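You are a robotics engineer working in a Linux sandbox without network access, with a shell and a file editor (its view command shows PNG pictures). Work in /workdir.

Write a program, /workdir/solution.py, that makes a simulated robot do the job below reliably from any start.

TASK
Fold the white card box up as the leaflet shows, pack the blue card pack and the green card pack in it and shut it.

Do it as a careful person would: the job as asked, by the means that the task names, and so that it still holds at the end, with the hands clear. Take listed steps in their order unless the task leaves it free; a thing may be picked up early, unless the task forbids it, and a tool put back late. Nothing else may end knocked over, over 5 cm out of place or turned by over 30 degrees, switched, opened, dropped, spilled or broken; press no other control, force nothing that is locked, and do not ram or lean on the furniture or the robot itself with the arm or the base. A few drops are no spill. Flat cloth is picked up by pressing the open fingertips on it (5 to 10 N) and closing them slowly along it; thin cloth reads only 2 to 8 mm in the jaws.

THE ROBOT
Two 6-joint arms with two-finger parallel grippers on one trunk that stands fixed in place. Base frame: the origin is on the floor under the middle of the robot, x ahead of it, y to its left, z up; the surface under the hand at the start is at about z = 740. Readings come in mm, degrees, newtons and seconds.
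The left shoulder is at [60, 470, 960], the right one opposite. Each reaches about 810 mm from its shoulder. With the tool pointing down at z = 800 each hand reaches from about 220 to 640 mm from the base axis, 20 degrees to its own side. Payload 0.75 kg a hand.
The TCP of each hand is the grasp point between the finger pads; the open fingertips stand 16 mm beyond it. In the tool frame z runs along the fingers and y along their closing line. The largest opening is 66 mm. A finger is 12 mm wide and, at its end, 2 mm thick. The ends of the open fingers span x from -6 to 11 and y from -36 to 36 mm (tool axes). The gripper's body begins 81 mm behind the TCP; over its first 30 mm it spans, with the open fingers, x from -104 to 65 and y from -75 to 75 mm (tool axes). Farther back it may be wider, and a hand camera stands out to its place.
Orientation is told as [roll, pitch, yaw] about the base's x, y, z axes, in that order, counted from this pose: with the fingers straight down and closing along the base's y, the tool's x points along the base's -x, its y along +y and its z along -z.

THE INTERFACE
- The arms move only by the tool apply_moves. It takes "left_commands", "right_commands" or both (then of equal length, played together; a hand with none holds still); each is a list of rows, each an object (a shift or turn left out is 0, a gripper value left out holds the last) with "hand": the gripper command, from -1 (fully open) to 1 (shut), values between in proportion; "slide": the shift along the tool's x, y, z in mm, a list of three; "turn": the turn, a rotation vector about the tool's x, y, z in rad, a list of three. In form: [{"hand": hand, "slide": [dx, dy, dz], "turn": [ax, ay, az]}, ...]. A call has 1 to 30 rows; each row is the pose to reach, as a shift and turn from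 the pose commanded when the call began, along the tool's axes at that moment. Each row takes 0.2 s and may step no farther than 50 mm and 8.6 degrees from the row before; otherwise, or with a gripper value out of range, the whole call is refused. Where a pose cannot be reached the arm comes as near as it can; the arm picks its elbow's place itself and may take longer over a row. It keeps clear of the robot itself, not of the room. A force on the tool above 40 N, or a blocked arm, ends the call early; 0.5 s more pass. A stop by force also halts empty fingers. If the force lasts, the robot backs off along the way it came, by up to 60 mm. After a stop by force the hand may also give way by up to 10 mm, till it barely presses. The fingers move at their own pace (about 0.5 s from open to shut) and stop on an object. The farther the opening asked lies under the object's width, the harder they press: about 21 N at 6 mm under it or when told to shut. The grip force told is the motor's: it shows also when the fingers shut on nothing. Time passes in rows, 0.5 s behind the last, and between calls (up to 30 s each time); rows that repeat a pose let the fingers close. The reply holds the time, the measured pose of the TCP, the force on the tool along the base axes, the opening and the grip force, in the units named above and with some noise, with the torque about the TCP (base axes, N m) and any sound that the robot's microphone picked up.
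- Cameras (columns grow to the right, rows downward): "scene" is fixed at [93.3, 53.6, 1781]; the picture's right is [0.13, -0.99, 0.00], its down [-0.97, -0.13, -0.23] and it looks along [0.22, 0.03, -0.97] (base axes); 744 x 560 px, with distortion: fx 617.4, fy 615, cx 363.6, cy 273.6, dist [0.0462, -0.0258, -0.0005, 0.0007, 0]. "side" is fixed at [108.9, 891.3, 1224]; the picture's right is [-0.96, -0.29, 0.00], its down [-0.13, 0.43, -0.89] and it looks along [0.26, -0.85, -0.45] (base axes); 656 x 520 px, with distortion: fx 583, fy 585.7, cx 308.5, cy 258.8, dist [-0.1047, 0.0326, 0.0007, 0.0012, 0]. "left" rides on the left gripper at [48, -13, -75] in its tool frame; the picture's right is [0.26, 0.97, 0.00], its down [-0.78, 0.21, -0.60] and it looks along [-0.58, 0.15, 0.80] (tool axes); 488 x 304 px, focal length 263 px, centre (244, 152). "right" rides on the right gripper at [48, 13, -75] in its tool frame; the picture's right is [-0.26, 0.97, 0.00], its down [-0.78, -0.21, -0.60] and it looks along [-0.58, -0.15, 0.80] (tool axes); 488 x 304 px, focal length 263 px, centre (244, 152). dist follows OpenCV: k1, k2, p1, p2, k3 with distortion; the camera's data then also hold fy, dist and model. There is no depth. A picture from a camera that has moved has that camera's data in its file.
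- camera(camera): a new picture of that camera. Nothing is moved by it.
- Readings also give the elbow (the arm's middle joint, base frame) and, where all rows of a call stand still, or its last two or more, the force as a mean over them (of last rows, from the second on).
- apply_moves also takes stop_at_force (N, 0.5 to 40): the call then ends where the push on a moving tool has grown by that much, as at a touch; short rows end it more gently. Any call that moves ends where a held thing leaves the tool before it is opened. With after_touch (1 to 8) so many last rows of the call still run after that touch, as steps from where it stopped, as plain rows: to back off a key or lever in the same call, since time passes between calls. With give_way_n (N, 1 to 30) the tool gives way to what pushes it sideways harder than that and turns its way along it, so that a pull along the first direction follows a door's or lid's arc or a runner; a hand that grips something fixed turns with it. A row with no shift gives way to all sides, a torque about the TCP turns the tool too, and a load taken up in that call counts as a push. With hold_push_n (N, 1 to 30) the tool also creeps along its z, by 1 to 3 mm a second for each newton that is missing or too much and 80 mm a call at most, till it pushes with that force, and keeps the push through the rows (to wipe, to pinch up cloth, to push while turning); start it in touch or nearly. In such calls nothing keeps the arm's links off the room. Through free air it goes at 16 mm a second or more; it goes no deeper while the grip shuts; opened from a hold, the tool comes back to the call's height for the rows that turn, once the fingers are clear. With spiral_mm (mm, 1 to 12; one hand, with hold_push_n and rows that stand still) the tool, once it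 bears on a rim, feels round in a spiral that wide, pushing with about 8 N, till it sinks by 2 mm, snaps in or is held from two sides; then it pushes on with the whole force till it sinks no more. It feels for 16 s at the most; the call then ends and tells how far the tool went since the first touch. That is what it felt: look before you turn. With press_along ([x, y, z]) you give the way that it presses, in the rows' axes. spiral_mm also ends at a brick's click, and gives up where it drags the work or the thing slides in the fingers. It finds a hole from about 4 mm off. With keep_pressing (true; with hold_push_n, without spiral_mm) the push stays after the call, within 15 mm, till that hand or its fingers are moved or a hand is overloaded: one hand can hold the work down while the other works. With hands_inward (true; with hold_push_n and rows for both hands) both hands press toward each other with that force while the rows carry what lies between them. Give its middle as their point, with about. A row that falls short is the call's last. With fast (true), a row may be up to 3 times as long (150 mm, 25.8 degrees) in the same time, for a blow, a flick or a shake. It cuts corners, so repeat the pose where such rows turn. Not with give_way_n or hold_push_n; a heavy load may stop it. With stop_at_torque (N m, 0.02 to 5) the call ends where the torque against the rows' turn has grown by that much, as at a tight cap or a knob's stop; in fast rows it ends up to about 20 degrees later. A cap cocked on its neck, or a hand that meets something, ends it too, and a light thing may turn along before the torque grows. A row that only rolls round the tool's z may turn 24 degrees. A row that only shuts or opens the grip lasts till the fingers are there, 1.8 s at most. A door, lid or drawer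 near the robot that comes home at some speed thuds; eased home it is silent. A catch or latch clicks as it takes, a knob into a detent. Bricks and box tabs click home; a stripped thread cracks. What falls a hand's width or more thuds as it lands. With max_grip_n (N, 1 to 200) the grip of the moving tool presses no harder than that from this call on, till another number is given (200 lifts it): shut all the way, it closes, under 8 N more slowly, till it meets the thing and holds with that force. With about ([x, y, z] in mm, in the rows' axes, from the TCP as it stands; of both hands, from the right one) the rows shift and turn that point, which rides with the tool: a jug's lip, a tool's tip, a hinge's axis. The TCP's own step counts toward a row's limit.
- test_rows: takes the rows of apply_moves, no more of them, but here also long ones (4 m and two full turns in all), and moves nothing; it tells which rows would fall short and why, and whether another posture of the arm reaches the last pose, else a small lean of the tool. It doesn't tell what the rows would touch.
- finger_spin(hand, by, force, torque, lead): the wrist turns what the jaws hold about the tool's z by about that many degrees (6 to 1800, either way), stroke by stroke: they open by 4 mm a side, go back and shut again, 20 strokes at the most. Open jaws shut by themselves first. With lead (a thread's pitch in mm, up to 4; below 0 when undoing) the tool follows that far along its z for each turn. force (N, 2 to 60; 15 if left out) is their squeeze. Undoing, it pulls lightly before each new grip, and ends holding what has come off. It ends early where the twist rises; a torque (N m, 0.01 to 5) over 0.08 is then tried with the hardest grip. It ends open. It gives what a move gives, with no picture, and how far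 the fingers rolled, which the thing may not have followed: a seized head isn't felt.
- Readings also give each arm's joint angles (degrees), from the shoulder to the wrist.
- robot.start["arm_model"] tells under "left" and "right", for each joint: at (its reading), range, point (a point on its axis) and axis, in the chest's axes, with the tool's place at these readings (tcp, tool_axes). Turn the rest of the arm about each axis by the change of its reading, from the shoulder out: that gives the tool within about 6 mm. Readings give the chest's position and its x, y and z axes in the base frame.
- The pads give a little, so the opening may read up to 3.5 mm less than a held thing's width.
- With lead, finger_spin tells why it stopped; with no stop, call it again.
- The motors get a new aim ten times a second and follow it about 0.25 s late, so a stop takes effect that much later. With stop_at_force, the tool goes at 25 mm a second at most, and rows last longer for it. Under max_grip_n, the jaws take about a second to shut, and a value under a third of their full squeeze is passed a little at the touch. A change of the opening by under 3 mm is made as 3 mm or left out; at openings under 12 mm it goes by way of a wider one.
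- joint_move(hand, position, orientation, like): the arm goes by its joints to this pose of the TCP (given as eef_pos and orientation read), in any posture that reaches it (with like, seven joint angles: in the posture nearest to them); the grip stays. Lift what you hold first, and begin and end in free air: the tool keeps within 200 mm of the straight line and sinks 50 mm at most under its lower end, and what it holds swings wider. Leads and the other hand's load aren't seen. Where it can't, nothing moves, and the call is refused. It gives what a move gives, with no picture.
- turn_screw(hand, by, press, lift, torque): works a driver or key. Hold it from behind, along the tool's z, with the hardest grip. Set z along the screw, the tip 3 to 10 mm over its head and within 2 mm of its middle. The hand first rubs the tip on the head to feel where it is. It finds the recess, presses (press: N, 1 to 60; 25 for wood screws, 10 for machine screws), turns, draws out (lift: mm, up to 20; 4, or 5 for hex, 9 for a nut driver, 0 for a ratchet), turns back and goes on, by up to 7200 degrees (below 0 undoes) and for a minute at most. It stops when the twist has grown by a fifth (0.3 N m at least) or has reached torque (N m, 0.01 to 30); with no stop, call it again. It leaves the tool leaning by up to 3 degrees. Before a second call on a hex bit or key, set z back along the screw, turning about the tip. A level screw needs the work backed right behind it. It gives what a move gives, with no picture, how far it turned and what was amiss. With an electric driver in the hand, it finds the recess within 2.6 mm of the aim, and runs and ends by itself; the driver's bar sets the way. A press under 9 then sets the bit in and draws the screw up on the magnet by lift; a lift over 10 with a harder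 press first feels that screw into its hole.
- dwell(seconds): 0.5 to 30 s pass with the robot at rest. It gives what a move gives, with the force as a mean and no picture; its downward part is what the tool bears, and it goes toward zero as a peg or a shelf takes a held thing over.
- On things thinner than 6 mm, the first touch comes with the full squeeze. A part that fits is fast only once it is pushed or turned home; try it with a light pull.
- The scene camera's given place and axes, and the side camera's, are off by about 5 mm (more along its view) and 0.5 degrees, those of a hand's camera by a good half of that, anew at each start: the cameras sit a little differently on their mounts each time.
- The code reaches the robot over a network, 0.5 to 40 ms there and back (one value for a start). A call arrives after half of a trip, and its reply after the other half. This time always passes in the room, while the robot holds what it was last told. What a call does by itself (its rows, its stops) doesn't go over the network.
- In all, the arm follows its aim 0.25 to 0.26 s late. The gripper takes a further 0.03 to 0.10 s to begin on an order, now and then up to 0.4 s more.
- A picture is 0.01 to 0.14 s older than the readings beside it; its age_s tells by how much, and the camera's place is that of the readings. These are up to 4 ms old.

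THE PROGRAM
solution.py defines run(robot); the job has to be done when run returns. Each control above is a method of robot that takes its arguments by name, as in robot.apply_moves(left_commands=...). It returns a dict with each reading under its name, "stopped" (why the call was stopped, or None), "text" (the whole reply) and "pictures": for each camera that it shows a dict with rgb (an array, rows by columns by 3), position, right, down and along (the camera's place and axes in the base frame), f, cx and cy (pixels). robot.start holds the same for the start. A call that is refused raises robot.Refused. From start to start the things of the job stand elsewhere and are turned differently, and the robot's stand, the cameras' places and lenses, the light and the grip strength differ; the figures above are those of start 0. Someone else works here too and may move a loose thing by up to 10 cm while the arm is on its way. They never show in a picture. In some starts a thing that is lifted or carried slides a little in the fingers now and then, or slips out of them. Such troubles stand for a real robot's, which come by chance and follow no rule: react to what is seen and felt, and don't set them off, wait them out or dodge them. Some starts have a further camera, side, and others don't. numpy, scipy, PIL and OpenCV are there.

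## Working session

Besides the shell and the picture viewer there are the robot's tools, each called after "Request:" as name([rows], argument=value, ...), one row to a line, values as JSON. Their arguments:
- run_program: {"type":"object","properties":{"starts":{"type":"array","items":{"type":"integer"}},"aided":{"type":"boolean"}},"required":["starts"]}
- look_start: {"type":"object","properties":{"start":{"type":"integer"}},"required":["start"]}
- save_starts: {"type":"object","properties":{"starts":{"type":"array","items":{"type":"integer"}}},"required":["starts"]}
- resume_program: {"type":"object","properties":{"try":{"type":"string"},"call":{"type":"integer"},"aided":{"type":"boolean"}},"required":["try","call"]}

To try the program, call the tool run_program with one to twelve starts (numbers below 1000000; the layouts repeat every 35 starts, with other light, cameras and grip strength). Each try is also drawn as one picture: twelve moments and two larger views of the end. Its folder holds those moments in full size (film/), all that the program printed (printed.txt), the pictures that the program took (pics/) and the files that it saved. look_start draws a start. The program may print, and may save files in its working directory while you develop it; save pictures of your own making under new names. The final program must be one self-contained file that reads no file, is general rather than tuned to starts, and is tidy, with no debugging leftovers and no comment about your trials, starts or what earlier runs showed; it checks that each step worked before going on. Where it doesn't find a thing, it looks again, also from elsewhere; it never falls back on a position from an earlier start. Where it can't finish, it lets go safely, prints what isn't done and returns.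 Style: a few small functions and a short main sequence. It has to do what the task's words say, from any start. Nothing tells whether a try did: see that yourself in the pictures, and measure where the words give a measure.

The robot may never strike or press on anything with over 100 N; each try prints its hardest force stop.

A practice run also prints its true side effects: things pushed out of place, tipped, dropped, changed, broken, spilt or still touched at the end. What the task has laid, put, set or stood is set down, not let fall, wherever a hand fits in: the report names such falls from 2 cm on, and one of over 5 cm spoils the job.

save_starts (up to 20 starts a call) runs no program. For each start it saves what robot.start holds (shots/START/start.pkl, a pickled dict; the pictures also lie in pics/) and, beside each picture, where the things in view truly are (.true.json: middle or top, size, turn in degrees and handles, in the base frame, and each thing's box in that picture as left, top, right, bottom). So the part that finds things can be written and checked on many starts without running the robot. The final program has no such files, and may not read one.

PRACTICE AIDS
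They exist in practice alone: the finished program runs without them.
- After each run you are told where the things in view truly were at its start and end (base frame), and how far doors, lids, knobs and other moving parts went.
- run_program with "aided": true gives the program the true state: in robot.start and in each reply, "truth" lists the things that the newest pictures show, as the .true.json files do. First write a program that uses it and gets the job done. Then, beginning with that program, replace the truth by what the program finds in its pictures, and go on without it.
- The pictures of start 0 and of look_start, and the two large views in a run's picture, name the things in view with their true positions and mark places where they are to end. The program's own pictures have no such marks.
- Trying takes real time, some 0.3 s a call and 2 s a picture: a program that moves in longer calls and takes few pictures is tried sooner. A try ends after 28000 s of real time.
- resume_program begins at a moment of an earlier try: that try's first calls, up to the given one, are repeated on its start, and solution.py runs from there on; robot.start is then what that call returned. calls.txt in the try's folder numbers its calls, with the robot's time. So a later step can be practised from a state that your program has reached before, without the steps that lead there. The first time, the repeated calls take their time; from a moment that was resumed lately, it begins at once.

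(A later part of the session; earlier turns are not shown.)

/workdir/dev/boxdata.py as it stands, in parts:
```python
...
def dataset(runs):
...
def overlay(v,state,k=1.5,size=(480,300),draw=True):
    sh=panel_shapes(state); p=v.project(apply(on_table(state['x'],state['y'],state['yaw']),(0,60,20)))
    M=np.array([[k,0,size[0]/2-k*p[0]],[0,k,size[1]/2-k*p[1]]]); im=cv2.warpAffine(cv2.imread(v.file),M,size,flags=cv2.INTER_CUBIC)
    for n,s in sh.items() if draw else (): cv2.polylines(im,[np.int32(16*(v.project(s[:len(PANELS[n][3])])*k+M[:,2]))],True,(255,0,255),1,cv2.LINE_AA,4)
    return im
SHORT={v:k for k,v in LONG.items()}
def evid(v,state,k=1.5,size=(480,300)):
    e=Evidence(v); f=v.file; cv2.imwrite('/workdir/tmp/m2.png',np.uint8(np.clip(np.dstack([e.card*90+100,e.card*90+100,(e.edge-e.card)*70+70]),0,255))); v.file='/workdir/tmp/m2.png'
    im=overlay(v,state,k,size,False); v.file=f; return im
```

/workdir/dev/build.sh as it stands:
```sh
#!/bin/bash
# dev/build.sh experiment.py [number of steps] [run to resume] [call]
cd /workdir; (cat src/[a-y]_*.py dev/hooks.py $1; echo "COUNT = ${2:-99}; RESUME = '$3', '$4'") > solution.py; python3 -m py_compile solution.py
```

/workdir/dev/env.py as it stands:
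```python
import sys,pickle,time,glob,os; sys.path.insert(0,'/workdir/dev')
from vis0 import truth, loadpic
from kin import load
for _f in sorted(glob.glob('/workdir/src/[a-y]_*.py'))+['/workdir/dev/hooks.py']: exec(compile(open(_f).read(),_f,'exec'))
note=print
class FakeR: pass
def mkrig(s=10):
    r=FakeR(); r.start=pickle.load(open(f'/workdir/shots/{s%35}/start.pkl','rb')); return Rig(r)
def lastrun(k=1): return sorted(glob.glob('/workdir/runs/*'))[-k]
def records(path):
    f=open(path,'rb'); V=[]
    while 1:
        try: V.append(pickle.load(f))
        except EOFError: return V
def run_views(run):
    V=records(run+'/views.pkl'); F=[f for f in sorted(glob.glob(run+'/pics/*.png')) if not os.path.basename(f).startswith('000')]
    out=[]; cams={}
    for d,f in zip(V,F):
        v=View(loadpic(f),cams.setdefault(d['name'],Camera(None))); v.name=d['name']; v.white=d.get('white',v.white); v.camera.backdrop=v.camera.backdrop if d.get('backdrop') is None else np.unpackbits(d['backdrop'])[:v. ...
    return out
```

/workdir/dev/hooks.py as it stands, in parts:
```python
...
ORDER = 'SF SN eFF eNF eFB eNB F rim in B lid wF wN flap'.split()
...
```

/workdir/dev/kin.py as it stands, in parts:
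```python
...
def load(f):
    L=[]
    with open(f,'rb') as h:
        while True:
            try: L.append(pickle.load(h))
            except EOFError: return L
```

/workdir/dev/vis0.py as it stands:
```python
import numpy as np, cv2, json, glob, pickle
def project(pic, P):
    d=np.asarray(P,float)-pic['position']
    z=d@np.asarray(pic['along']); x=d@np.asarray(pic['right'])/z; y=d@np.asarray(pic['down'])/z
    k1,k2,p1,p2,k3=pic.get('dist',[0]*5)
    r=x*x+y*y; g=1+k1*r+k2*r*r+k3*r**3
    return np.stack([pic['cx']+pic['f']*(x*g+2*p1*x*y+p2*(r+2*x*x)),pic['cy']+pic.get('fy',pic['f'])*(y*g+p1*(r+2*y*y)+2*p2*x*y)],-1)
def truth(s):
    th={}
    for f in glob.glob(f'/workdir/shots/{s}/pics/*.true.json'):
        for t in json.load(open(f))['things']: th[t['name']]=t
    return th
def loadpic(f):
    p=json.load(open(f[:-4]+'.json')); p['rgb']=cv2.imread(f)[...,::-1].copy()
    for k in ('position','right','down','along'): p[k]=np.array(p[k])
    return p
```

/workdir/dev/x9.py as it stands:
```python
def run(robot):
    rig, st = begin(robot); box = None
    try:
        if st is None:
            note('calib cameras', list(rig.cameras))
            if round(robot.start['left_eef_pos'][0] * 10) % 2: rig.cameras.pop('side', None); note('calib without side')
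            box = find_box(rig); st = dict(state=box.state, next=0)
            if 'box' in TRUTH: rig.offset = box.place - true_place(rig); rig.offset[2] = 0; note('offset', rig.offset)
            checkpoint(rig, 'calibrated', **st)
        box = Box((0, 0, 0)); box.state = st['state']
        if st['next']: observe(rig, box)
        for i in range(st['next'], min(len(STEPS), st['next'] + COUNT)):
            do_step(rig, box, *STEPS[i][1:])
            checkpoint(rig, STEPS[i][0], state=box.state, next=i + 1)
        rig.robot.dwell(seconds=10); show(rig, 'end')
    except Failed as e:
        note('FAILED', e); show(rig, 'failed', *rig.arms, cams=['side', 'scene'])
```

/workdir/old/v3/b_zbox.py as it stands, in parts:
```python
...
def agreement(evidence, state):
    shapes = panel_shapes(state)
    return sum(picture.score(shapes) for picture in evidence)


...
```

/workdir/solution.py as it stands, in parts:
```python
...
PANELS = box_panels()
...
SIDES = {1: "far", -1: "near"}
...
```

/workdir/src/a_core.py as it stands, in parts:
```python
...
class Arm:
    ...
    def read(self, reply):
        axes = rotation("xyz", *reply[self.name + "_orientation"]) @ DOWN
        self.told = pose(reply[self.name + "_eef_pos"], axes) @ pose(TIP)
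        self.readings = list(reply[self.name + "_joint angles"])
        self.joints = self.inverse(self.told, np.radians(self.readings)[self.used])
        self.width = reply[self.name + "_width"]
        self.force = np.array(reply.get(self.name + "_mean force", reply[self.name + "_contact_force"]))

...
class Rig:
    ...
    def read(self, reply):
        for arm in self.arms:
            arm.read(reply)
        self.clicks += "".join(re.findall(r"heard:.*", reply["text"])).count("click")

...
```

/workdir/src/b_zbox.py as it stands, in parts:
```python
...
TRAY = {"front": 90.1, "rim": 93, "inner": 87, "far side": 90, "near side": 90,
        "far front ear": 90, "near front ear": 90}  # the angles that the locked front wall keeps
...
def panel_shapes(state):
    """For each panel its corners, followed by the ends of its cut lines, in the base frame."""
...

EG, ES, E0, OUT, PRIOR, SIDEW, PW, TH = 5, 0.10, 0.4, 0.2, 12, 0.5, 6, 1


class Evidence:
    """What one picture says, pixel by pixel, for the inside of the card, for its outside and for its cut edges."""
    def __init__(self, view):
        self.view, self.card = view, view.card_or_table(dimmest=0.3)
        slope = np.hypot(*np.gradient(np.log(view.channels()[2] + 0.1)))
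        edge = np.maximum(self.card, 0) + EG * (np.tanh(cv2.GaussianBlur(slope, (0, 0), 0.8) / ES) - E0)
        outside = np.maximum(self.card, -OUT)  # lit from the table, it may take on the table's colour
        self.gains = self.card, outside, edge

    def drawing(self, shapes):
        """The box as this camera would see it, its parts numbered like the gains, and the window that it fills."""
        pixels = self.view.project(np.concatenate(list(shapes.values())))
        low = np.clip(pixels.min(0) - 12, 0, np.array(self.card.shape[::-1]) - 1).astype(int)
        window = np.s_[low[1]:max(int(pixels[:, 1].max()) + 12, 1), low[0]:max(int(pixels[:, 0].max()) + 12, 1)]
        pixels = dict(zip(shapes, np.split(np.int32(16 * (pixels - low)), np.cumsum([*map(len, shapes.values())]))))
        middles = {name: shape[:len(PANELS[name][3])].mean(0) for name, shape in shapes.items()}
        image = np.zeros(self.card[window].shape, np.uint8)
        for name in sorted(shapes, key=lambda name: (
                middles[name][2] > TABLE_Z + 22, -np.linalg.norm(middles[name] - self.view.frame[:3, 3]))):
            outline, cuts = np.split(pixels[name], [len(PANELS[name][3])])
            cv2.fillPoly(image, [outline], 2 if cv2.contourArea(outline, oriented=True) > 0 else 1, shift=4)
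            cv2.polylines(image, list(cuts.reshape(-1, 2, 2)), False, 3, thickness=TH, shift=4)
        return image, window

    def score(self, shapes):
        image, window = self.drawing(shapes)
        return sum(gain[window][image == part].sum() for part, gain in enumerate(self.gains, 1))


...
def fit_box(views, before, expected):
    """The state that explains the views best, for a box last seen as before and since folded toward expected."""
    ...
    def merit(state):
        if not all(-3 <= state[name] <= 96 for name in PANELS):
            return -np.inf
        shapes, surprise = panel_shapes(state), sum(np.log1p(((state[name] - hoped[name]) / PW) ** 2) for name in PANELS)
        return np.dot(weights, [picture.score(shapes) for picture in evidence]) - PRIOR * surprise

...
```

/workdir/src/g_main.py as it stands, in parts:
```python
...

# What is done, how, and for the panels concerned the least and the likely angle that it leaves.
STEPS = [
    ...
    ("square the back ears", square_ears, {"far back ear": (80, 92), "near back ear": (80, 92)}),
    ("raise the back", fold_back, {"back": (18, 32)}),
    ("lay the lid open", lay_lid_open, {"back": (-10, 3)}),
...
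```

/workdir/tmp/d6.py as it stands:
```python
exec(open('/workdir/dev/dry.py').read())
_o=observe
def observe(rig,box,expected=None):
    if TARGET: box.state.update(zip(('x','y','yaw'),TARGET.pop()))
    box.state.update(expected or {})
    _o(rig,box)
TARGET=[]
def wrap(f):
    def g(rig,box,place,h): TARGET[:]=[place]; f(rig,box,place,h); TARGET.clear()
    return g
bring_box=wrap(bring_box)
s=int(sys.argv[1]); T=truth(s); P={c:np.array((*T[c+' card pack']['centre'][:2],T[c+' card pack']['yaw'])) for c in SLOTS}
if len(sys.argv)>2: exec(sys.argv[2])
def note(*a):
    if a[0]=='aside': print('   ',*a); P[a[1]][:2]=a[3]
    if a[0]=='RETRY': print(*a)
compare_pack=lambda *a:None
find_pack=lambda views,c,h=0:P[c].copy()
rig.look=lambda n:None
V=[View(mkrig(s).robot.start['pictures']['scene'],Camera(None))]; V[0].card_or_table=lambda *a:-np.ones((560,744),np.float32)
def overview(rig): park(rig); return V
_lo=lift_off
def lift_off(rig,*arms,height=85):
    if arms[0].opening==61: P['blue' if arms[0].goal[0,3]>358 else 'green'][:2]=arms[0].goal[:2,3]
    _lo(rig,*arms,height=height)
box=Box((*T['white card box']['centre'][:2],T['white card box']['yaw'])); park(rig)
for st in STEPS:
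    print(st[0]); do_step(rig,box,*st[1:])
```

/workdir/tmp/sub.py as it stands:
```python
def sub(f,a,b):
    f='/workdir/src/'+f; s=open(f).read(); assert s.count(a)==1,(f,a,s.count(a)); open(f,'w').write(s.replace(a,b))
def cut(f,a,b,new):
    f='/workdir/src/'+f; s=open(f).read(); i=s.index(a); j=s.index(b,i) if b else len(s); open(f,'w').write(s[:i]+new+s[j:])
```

```bash
cd /workdir && cat tmp/t.py tmp/t2.py; cat dev/boxdata.py; grep calib runs/053_start44/log.txt | head -3
```

```text
import os; os.environ['OMP_NUM_THREADS']=os.environ['OPENBLAS_NUM_THREADS']='1'
exec(open('/workdir/dev/boxdata.py').read())
cv2.setNumThreads(0); note=lambda *a:0
RUNS=os.environ.get('RUNS','049_start10 049_start5 050_start7 050_start24 034_start2 034_start0').split()
D=dataset(RUNS)
EXP=[{k:v[1] for k,v in s[2].items()} for s in STEPS if s[2]]
CASES=[]; g=np.random.default_rng(0)
def noisy(st,amp=4):
    st={k:(v+g.uniform(-amp,amp) if abs(v)>2.5 or k in ('x','y','yaw') else 0) for k,v in st.items()}
    st={k:(min(max(v,-3),96) if k in PANELS else v) for k,v in st.items()}
    if st['rim']>80: st|=TRAY
    return st
for p,d in zip(D,D[1:]):
    if p['run']!=d['run']: continue
    a,b=p['state'],d['state']
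    gain=[sum(abs(a[k]-v)-abs(b[k]-v) for k,v in e.items())-0.3*sum(abs(b[k]-v) for k,v in e.items()) for e in EXP]; e=EXP[np.argmax(gain)]
    if max(gain)>18: CASES+= [('done',d,noisy(a),e),('not',p,noisy(a),e)]
    elif g.random()<0.4: CASES.append(('same',d,noisy(b,7),{}))
def one(a):
    i,nv=a; kind,d,before,e=CASES[i]; t=time.process_time(); s=fit_box(d['views'][:nv],before,e); return s,time.process_time()-t
def test(nv,verbose=False):
    from multiprocessing import Pool
    with Pool(2) as P: R=P.map(one,[(i,nv) for i in range(len(CASES))],4)
    E=[];A=[];bad=[]
    for (kind,d,before,e),(s,t) in zip(CASES,R):
        st=d['state']
        if s is None: bad.append('%s:%d NONE'%(d['run'],d['n'])); continue
        E.append([s[k]-st[k] for k in ('x','y','yaw')]); ks=[k for k in LONG.values() if (k in e or before[k]) and not (k in TRAY and before['rim']==TRAY['rim'])]
        A+=[(k,s[k]-st[k]) for k in ks if k in d['sure'] and abs(s[k]-st[k])<20]
        w=['%s=%.0f/%.0f'%(SHORT[k],s[k],st[k]) for k in ks if abs(s[k]-st[k])>(12 if k in d['sure'] else 20)]
        if np.abs(E[-1]).max()>3: w.append(str(np.round(E[-1],1)))
        if w: bad.append('%s:%d %s '%(d['run'][9:],d['n'],kind)+' '.join(w))
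    E=np.array(E); np.set_printoptions(precision=2)
    return 'n%d %.1fs rms %s max %s '%(len(R),np.mean([r[1] for r in R]),np.sqrt((E**2).mean(0)),np.abs(E).max(0))+' '.join('%s %.0f/%.0f'%(SHORT[k],np.mean(a),np.std(a)) for k in SHORT if (a:=[e for n,e in A if n==k]))+'\n    %d bad: '%len(bad)+'; '.join(bad)[:int(os.environ.get('LEN',900))]
if __name__=='__main__':
  for ch in sys.argv[1:]:
    old={k:globals()[k] for k in re.findall(r'(\w+)=',ch)}; exec(ch)
    print(ch)
    for nv in os.environ.get('NV','21'): print('  ',nv,test(int(nv)),flush=True)
    globals().update(old)
exec(open('/workdir/dev/boxdata.py').read())
rows=[]; cache={}
for a in sys.argv[1:]:
    run,n=a.split(':'); D=cache.get(run) or cache.setdefault(run,{d['n']:d for d in dataset([run])}); d=D[int(n)]
    rows.append(np.hstack([im for v in d['views'] for im in (overlay(v,d['state'],1.2,(340,240),False),evid(v,d['state'],1.2,(340,240)))]))
cv2.imwrite('tmp/m.png',np.vstack(rows))
# builds a list of observations with truth
exec(open('/workdir/dev/env.py').read())
import re
def dataset(runs):
    out=[]
    for run in runs:
        run='/workdir/runs/'+run; V=run_views(run); T=records(run+'/trace.pkl')
        import gzip; f=sorted(glob.glob(run+'/cp_*'))[0]; cp=pickle.load((gzip.open if f[-1]=='z' else open)(f,'rb')); off=cp['more']['offset']
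        ev=sorted([(d['n'],d['truth']) for d in T]+[(v.d['n'],v.d['truth']) for v in V],key=lambda e:e[0])
        for a,b in zip(V,V[1:]):
            if (a.name,b.name)==('scene','side') and a.d['n']>30:
                n=b.d['n']; t={}
                for m,tr in sorted(ev,key=lambda e:-abs(e[0]-n+0.4)):
                    if -4<=m-n<=3: t.update(tr)
                past={}
                for m,tr in ev:
                    if m<=n: past.update(tr)
                past.update(t)
                if 'box' not in t: continue
                yaw=t['box']['yaw']
                ax=[np.degrees(np.arctan(t[k]['axis'][1]/t[k]['axis'][0])) for k in ('B','F','lid','rim') if k in t and 'axis' in t[k]]
                if ax: yaw=(yaw+ax[0])/2
                st=dict(x=t['box']['centre'][0]+off[0],y=t['box']['centre'][1]+off[1],yaw=yaw,floor=0)|{LONG[k]:(past[k]['now'] if k in past else 0) for k in LONG}
                for v in (a,b):
                    if not np.any(v.camera.backdrop): bx=Box((0,0,0)); bx.state=st; v.camera.backdrop=backdrop(v,bx)
                out.append(dict(run=run[14:],n=n,views=[a,b],state=st,packs={c:np.array((*t[c+' card pack']['centre'][:2],t[c+' card pack']['yaw']))+off for c in SLOTS if c+' card pack' in t},sure=[LONG[k] for k in LONG if k in t]))
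    return out
def overlay(v,state,k=1.5,size=(480,300),draw=True):
    sh=panel_shapes(state); p=v.project(apply(on_table(state['x'],state['y'],state['yaw']),(0,60,20)))
    M=np.array([[k,0,size[0]/2-k*p[0]],[0,k,size[1]/2-k*p[1]]]); im=cv2.warpAffine(cv2.imread(v.file),M,size,flags=cv2.INTER_CUBIC)
    for n,s in sh.items() if draw else (): cv2.polylines(im,[np.int32(16*(v.project(s[:len(PANELS[n][3])])*k+M[:,2]))],True,(255,0,255),1,cv2.LINE_AA,4)
    return im
SHORT={v:k for k,v in LONG.items()}

def evid(v,state,k=1.5,size=(480,300)):
    e=Evidence(v); f=v.file; cv2.imwrite('/workdir/tmp/m2.png',np.uint8(np.clip(np.dstack([e.card*90+100,e.card*90+100,(e.edge-e.card)*70+70]),0,255))); v.file='/workdir/tmp/m2.png'
    im=overlay(v,state,k,size,False); v.file=f; return im
calib cameras ['scene', 'right', 'left', 'side']
calibrated [410.4  60.5  23.5] 0.8294573643410853 [ 1.1  0.5 -0.3 -2.  -2.1  0.8] [-0.4  0.5 -0.3 -1.1  0.7  2.1]
CHECKPOINT calibrated call 35 t 79.6
```

```bash
cd /workdir && sed -i 's/(e.edge-e.card)\*70+70/(e.gains[2]-np.maximum(e.card,0))*40+80/' dev/boxdata.py && cat dev/env.py && cat > tmp/t3.py <<'E'
exec(open('/workdir/dev/boxdata.py').read()); note=print
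D={d['n']:d for d in dataset(['053_start44'])}
rows=[]
for n in (121,140):
    d=D[n]; st=d['state']; print({SHORT.get(k,k):round(v) for k,v in st.items() if abs(v)>1})
    st=st|{'near side':70 if n>130 else 86}
    for v in d['views']:
        e=Evidence(v); s=np.array([e.score(panel_shapes(st|{'near back ear':a})) for a in range(0,111,5)]); print((s-s.max()).round().astype(int))
    rows.append(np.hstack([im for v in d['views'] for im in (overlay(v,st,1.6,(360,280),False),evid(v,st,1.6,(360,280)))]))
cv2.imwrite('tmp/m.png',np.vstack(rows))
E
python3 tmp/t3.py
```

```text
import sys,pickle,time,glob,os; sys.path.insert(0,'/workdir/dev')
from vis0 import truth, loadpic
from kin import load
for _f in sorted(glob.glob('/workdir/src/[a-y]_*.py'))+['/workdir/dev/hooks.py']: exec(compile(open(_f).read(),_f,'exec'))
note=print
class FakeR: pass
def mkrig(s=10):
    r=FakeR(); r.start=pickle.load(open(f'/workdir/shots/{s%35}/start.pkl','rb')); return Rig(r)
def lastrun(k=1): return sorted(glob.glob('/workdir/runs/*'))[-k]
def records(path):
    f=open(path,'rb'); V=[]
    while 1:
        try: V.append(pickle.load(f))
        except EOFError: return V
def run_views(run):
    V=records(run+'/views.pkl'); F=[f for f in sorted(glob.glob(run+'/pics/*.png')) if not os.path.basename(f).startswith('000')]
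    out=[]; cams={}
    for d,f in zip(V,F):
        v=View(loadpic(f),cams.setdefault(d['name'],Camera(None))); v.name=d['name']; v.white=d.get('white',v.white); v.camera.backdrop=v.camera.backdrop if d.get('backdrop') is None else np.unpackbits(d['backdrop'])[:v.rgb[...,0].size].reshape(v.rgb.shape[:2])>0; v.frame=d['frame']; v.carrier=d['carrier']; v.d=d; v.file=f; out.append(v)
    return out
{'x': 359, 'y': -12, 'yaw': 2, 'SF': 81, 'SN': 84}
[ -12    0  -63  -91 -101 -112 -120 -126 -129 -132 -134 -138 -145 -141 -134 -134 -120 -125 -121 -133 -146 -152 -155]
[   0  -20  -19  -32  -39  -48  -53  -52  -55  -58  -65  -68  -73  -71  -69  -79  -74  -79  -95 -106 -113 -123 -123]
{'x': 360, 'y': -11, 'yaw': 2, 'SF': 72, 'SN': 70, 'eFB': 87, 'eNB': 90}
[-181 -168 -149 -141 -134 -137 -136 -129 -123 -120 -118 -118 -113 -107  -94  -73  -16    0  -14  -41  -90 -111 -129]
[ -85  -65  -89 -113 -110 -105 -107 -108 -110 -111  -95  -86  -72  -63  -54  -30  -16    0    0  -16  -39  -71  -97]
```

View /workdir/tmp/m.png

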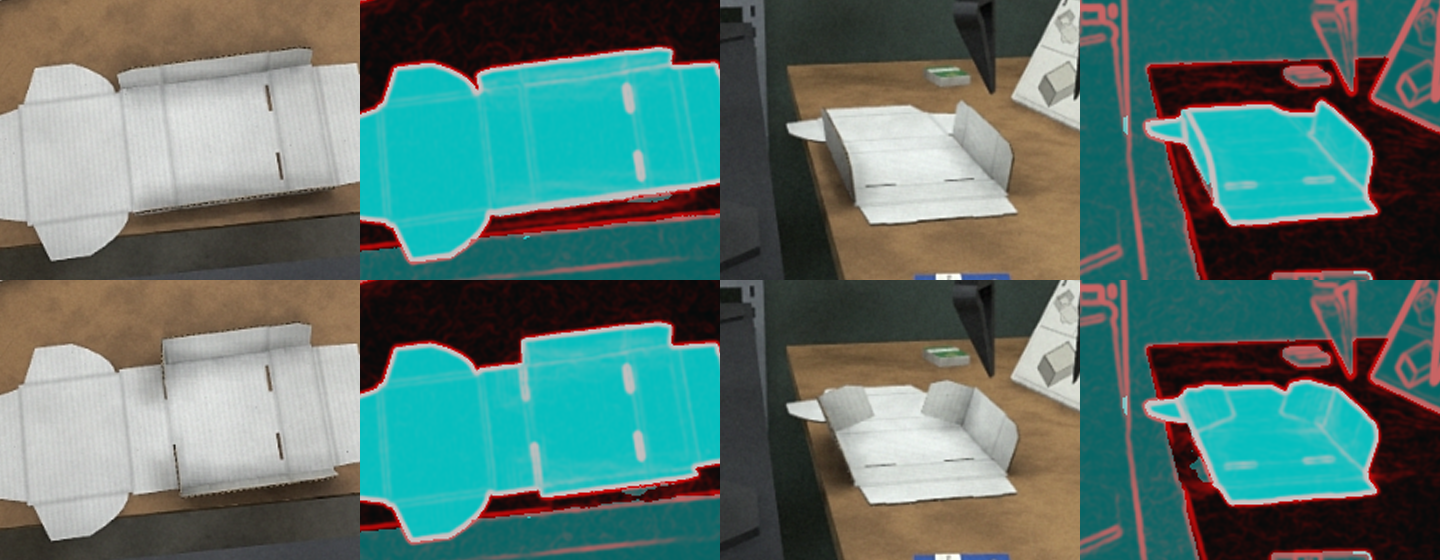

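```bash
cd /workdir && cat > tmp/t4.py <<'E'
exec(open('/workdir/dev/env.py').read())
import collections
S=collections.defaultdict(list)
for run in sorted(sum([glob.glob('runs/'+p) for p in sys.argv[1:]],[])):
    ev=sorted([(d['n'],d['truth']) for d in records(run+'/trace.pkl')+records(run+'/views.pkl')],key=lambda e:e[0])
    for l in open(run+'/log.txt'):
        if l.startswith('CHECK'):
            n=int(l.split()[-3]); t={}
            for m,tr in ev:
                if n-5<=m<=n: t.update(tr)
            S[l[11:l.index(' call ')]].append({k:t[k]['now'] for k in ORDER if k in t})
last={}
for s,L in S.items():
    o=''
    for k in ORDER:
        a=[d[k] for d in L if k in d]
        if a and abs(np.mean(a)-last.get(k,0))>2: o+=' %s %.0f..%.0f..%.0f'%(k,min(a),np.mean(a),max(a)); last[k]=np.mean(a)
    print(s,len(L),o)
E
python3 tmp/t4.py '05[123]_*'
cat > tmp/t3.py <<'E'
exec(open('/workdir/dev/boxdata.py').read()); note=print
import gzip
D={d['n']:d for d in dataset(['053_start44'])}
d=D[140]; before=D[121]['state']|{'near side':86}
before={k:(v if abs(v)>2 or k=='yaw' else 0) for k,v in before.items()}
e={'far back ear':88,'near back ear':88}
for ex in (e, {'far side':74,'near side':74}|e):
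  for nv in (2,1):
    s=fit_box(d['views'][:nv],before,ex); print({SHORT.get(k,k):round(v,1) for k,v in s.items() if abs(v)>1},[Evidence(v).score(panel_shapes(s)) for v in d['views']])
E
python3 tmp/t3.py
```

```text
calibrated 20 
raise the far side 20  SF 80..82..84
raise the near side 19  SN 81..82..84
fold the back ears in 19  SF 67..71..74 SN 67..70..73 eFB 79..87..89 eNB 89..90..97
fold the front ears in 19  SN 68..73..76 eFF 85..87..88 eNF 89..89..90
raise the front 19  SF 81..82..83 SN 81..82..84 F 50..51..51 rim 21..23..26
roll the front in and lock its tabs 19  SF 89..89..90 SN 89..89..91 eFF 90..90..90 F 90..90..90 rim 83..90..95 in 85..89..96
square the back ears 19  eFB 89..92..94 eNB 94..94..99 rim 89..93..94 in 85..86..90
raise the back 19  B 29..29..30
lay the lid open 19  B -0..0..0
fold the far wing in 19  B 2..3..4 wF 88..90..93
fold the near wing in 19  wN 88..89..90
fold the flap in 19  B 7..7..8 flap 66..68..70
pack the blue pack 19 
pack the green pack 18 
shut the lid 16  B 88..89..90 lid 90..91..94 flap 86..88..89
   fit 1.10
{'x': np.float64(359.6), 'y': np.float64(-10.9), 'yaw': np.float64(1.8), 'SF': 72.6, 'SN': 70.0, 'eFB': 84, 'eNB': 84} [np.float32(24805.705), np.float32(9097.221)]
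   fit 1.09
{'x': np.float64(360.6), 'y': np.float64(-11.4), 'yaw': np.float64(1.7), 'SF': 73.6, 'SN': 69.0, 'eFB': 86, 'eNB': 83.5} [np.float32(24781.094), np.float32(9025.747)]
   fit 1.10
{'x': np.float64(359.6), 'y': np.float64(-10.9), 'yaw': np.float64(1.8), 'SF': 72.5, 'SN': 70.0, 'eFB': 84.0, 'eNB': 84.0} [np.float32(24806.312), np.float32(9097.665)]
   fit 1.09
{'x': np.float64(360.1), 'y': np.float64(-11.1), 'yaw': np.float64(1.5), 'SF': 73.0, 'SN': 70.0, 'eFB': 86.0, 'eNB': 86.5} [np.float32(24779.107), np.float32(9052.055)]
```

```bash
cd /workdir && cat > tmp/t3.py <<'E'
exec(open('/workdir/dev/boxdata.py').read()); note=lambda *a:0
import gzip
D={d['n']:d for d in dataset(['053_start44'])}
cp={(c:=pickle.load(gzip.open(f,'rb')))['n']:c for f in glob.glob('runs/053_start44/cp_*')}
st=cp[109]['extra']['state']
for n in (115,121): st=fit_box(D[n]['views'],st,{})
P=lambda s:' '.join('%s %.1f'%(SHORT.get(k,k),v) for k,v in s.items() if abs(v)>0)
print(P(st)); d=D[140]
e={'far back ear':88,'near back ear':88}
for ex in (e, {'far side':71,'near side':71}|e):
  for nv in (2,1):
    s=fit_box(d['views'][:nv],st,ex); print(P(s),[int(Evidence(v).score(panel_shapes(s))) for v in d['views']])
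E
python3 tmp/t3.py
```

```text
x 358.6 y -11.0 yaw 1.5 SF 81.0 SN 84.0
x 358.8 y -11.0 yaw 1.5 SF 71.5 eFB 83.5 SN 84.0 eNB 2.0 [24070, 8870]
x 358.8 y -11.0 yaw 1.6 SF 71.5 eFB 84.0 SN 86.0 eNB 90.5 [24041, 8747]
x 358.6 y -11.0 yaw 1.5 SF 71.5 eFB 83.5 SN 70.0 eNB 84.5 [24801, 9055]
x 358.6 y -11.0 yaw 1.5 SF 71.0 eFB 83.5 SN 70.0 eNB 84.5 [24804, 9046]
```

```bash
cd /workdir && python3 - <<'E'
exec(open('tmp/sub.py').read())
cut('g_main.py','# What is done','    ("raise the back"','''def both(panel, least, likely):
    return {f"{side} {panel}": (least, likely) for side in SIDES.values()}


# What is done, how, and for the panels concerned the least and the likely angle that it leaves.
STEPS = [
    ("raise the far side", partial(raise_side, side=1), {"far side": (70, 82)}),
    ("raise the near side", partial(raise_side, side=-1), {"near side": (70, 82)}),
    ("fold the back ears in", partial(fold_ears, end=1), both("side", 50, 71) | both("back ear", 70, 88)),
    ("fold the front ears in", partial(fold_ears, end=-1), both("side", 50, 72) | both("front ear", 70, 88)),
    ("raise the front", raise_front, {"front": (30, 51), "rim": (0, 23)} | both("side", 50, 82)),
    ("roll the front in and lock its tabs", roll_front, {name: (60, TRAY[name]) for name in TRAY} | {"front": (80, 90)}),
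    ("square the back ears", square_ears, both("back ear", 80, 92)),
''')
sub('b_zbox.py','''EG, ES, E0, OUT, PRIOR, SIDEW, PW, TH = 5, 0.10, 0.4, 0.2, 12, 0.5, 6, 1


''','')
sub('b_zbox.py','EG * (np.tanh(cv2.GaussianBlur(slope, (0, 0), 0.8) / ES) - E0)','5 * np.tanh(10 * cv2.GaussianBlur(slope, (0, 0), 0.8)) - 2')
sub('b_zbox.py','-OUT)','-0.2)')
sub('b_zbox.py','thickness=TH, ','')
sub('b_zbox.py','[SIDEW]','[0.5]')
sub('b_zbox.py','''        shapes, surprise = panel_shapes(state), sum(np.log1p(((state[name] - hoped[name]) / PW) ** 2) for name in PANELS)
''','''        shapes = panel_shapes(state)
        surprise = sum(np.log1p(((state[name] - hoped[name]) / 6) ** 2) for name in PANELS)
''')
sub('b_zbox.py','PRIOR * surprise','12 * surprise')
E
cat > dev/final.sh <<'E'
#!/bin/bash
cd /workdir; cat src/[a-y]_*.py | grep -vE '^\s*(show|note|compare|compare_pack)\(' > solution.py; python3 -m py_compile solution.py; wc solution.py; awk 'length>120{print FILENAME":"FNR": "length}' solution.py; python3 -m pyflakes solution.py 2>&1 | head
E
chmod +x dev/final.sh; dev/final.sh; dev/build.sh dev/x9.py; python3 tmp/d6.py 0 | tail -5
```

```text
 1330  8169 62538 solution.py
solution.py:136: 121
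solution.py:282: 121
solution.py:444: 122
solution.py:666: 123
solution.py:709: 121
solution.py:717: 127
solution.py:861: 131
solution.py:877: 123
solution.py:965: 121
solution.py:977: 124
solution.py:978: 121
solution.py:1011: 127
solution.py:1013: 126
solution.py:1137: 121
solution.py:1150: 145
solution.py:1157: 139
solution.py:1272: 121
python3.13: No module named pyflakes
    gripped {'Lleaf': -14}
shut the lid
    lifted {'Ltable': 11}
    under {'Ltable': 11}
    over {'step': 11, 'Ltable': 11}
```

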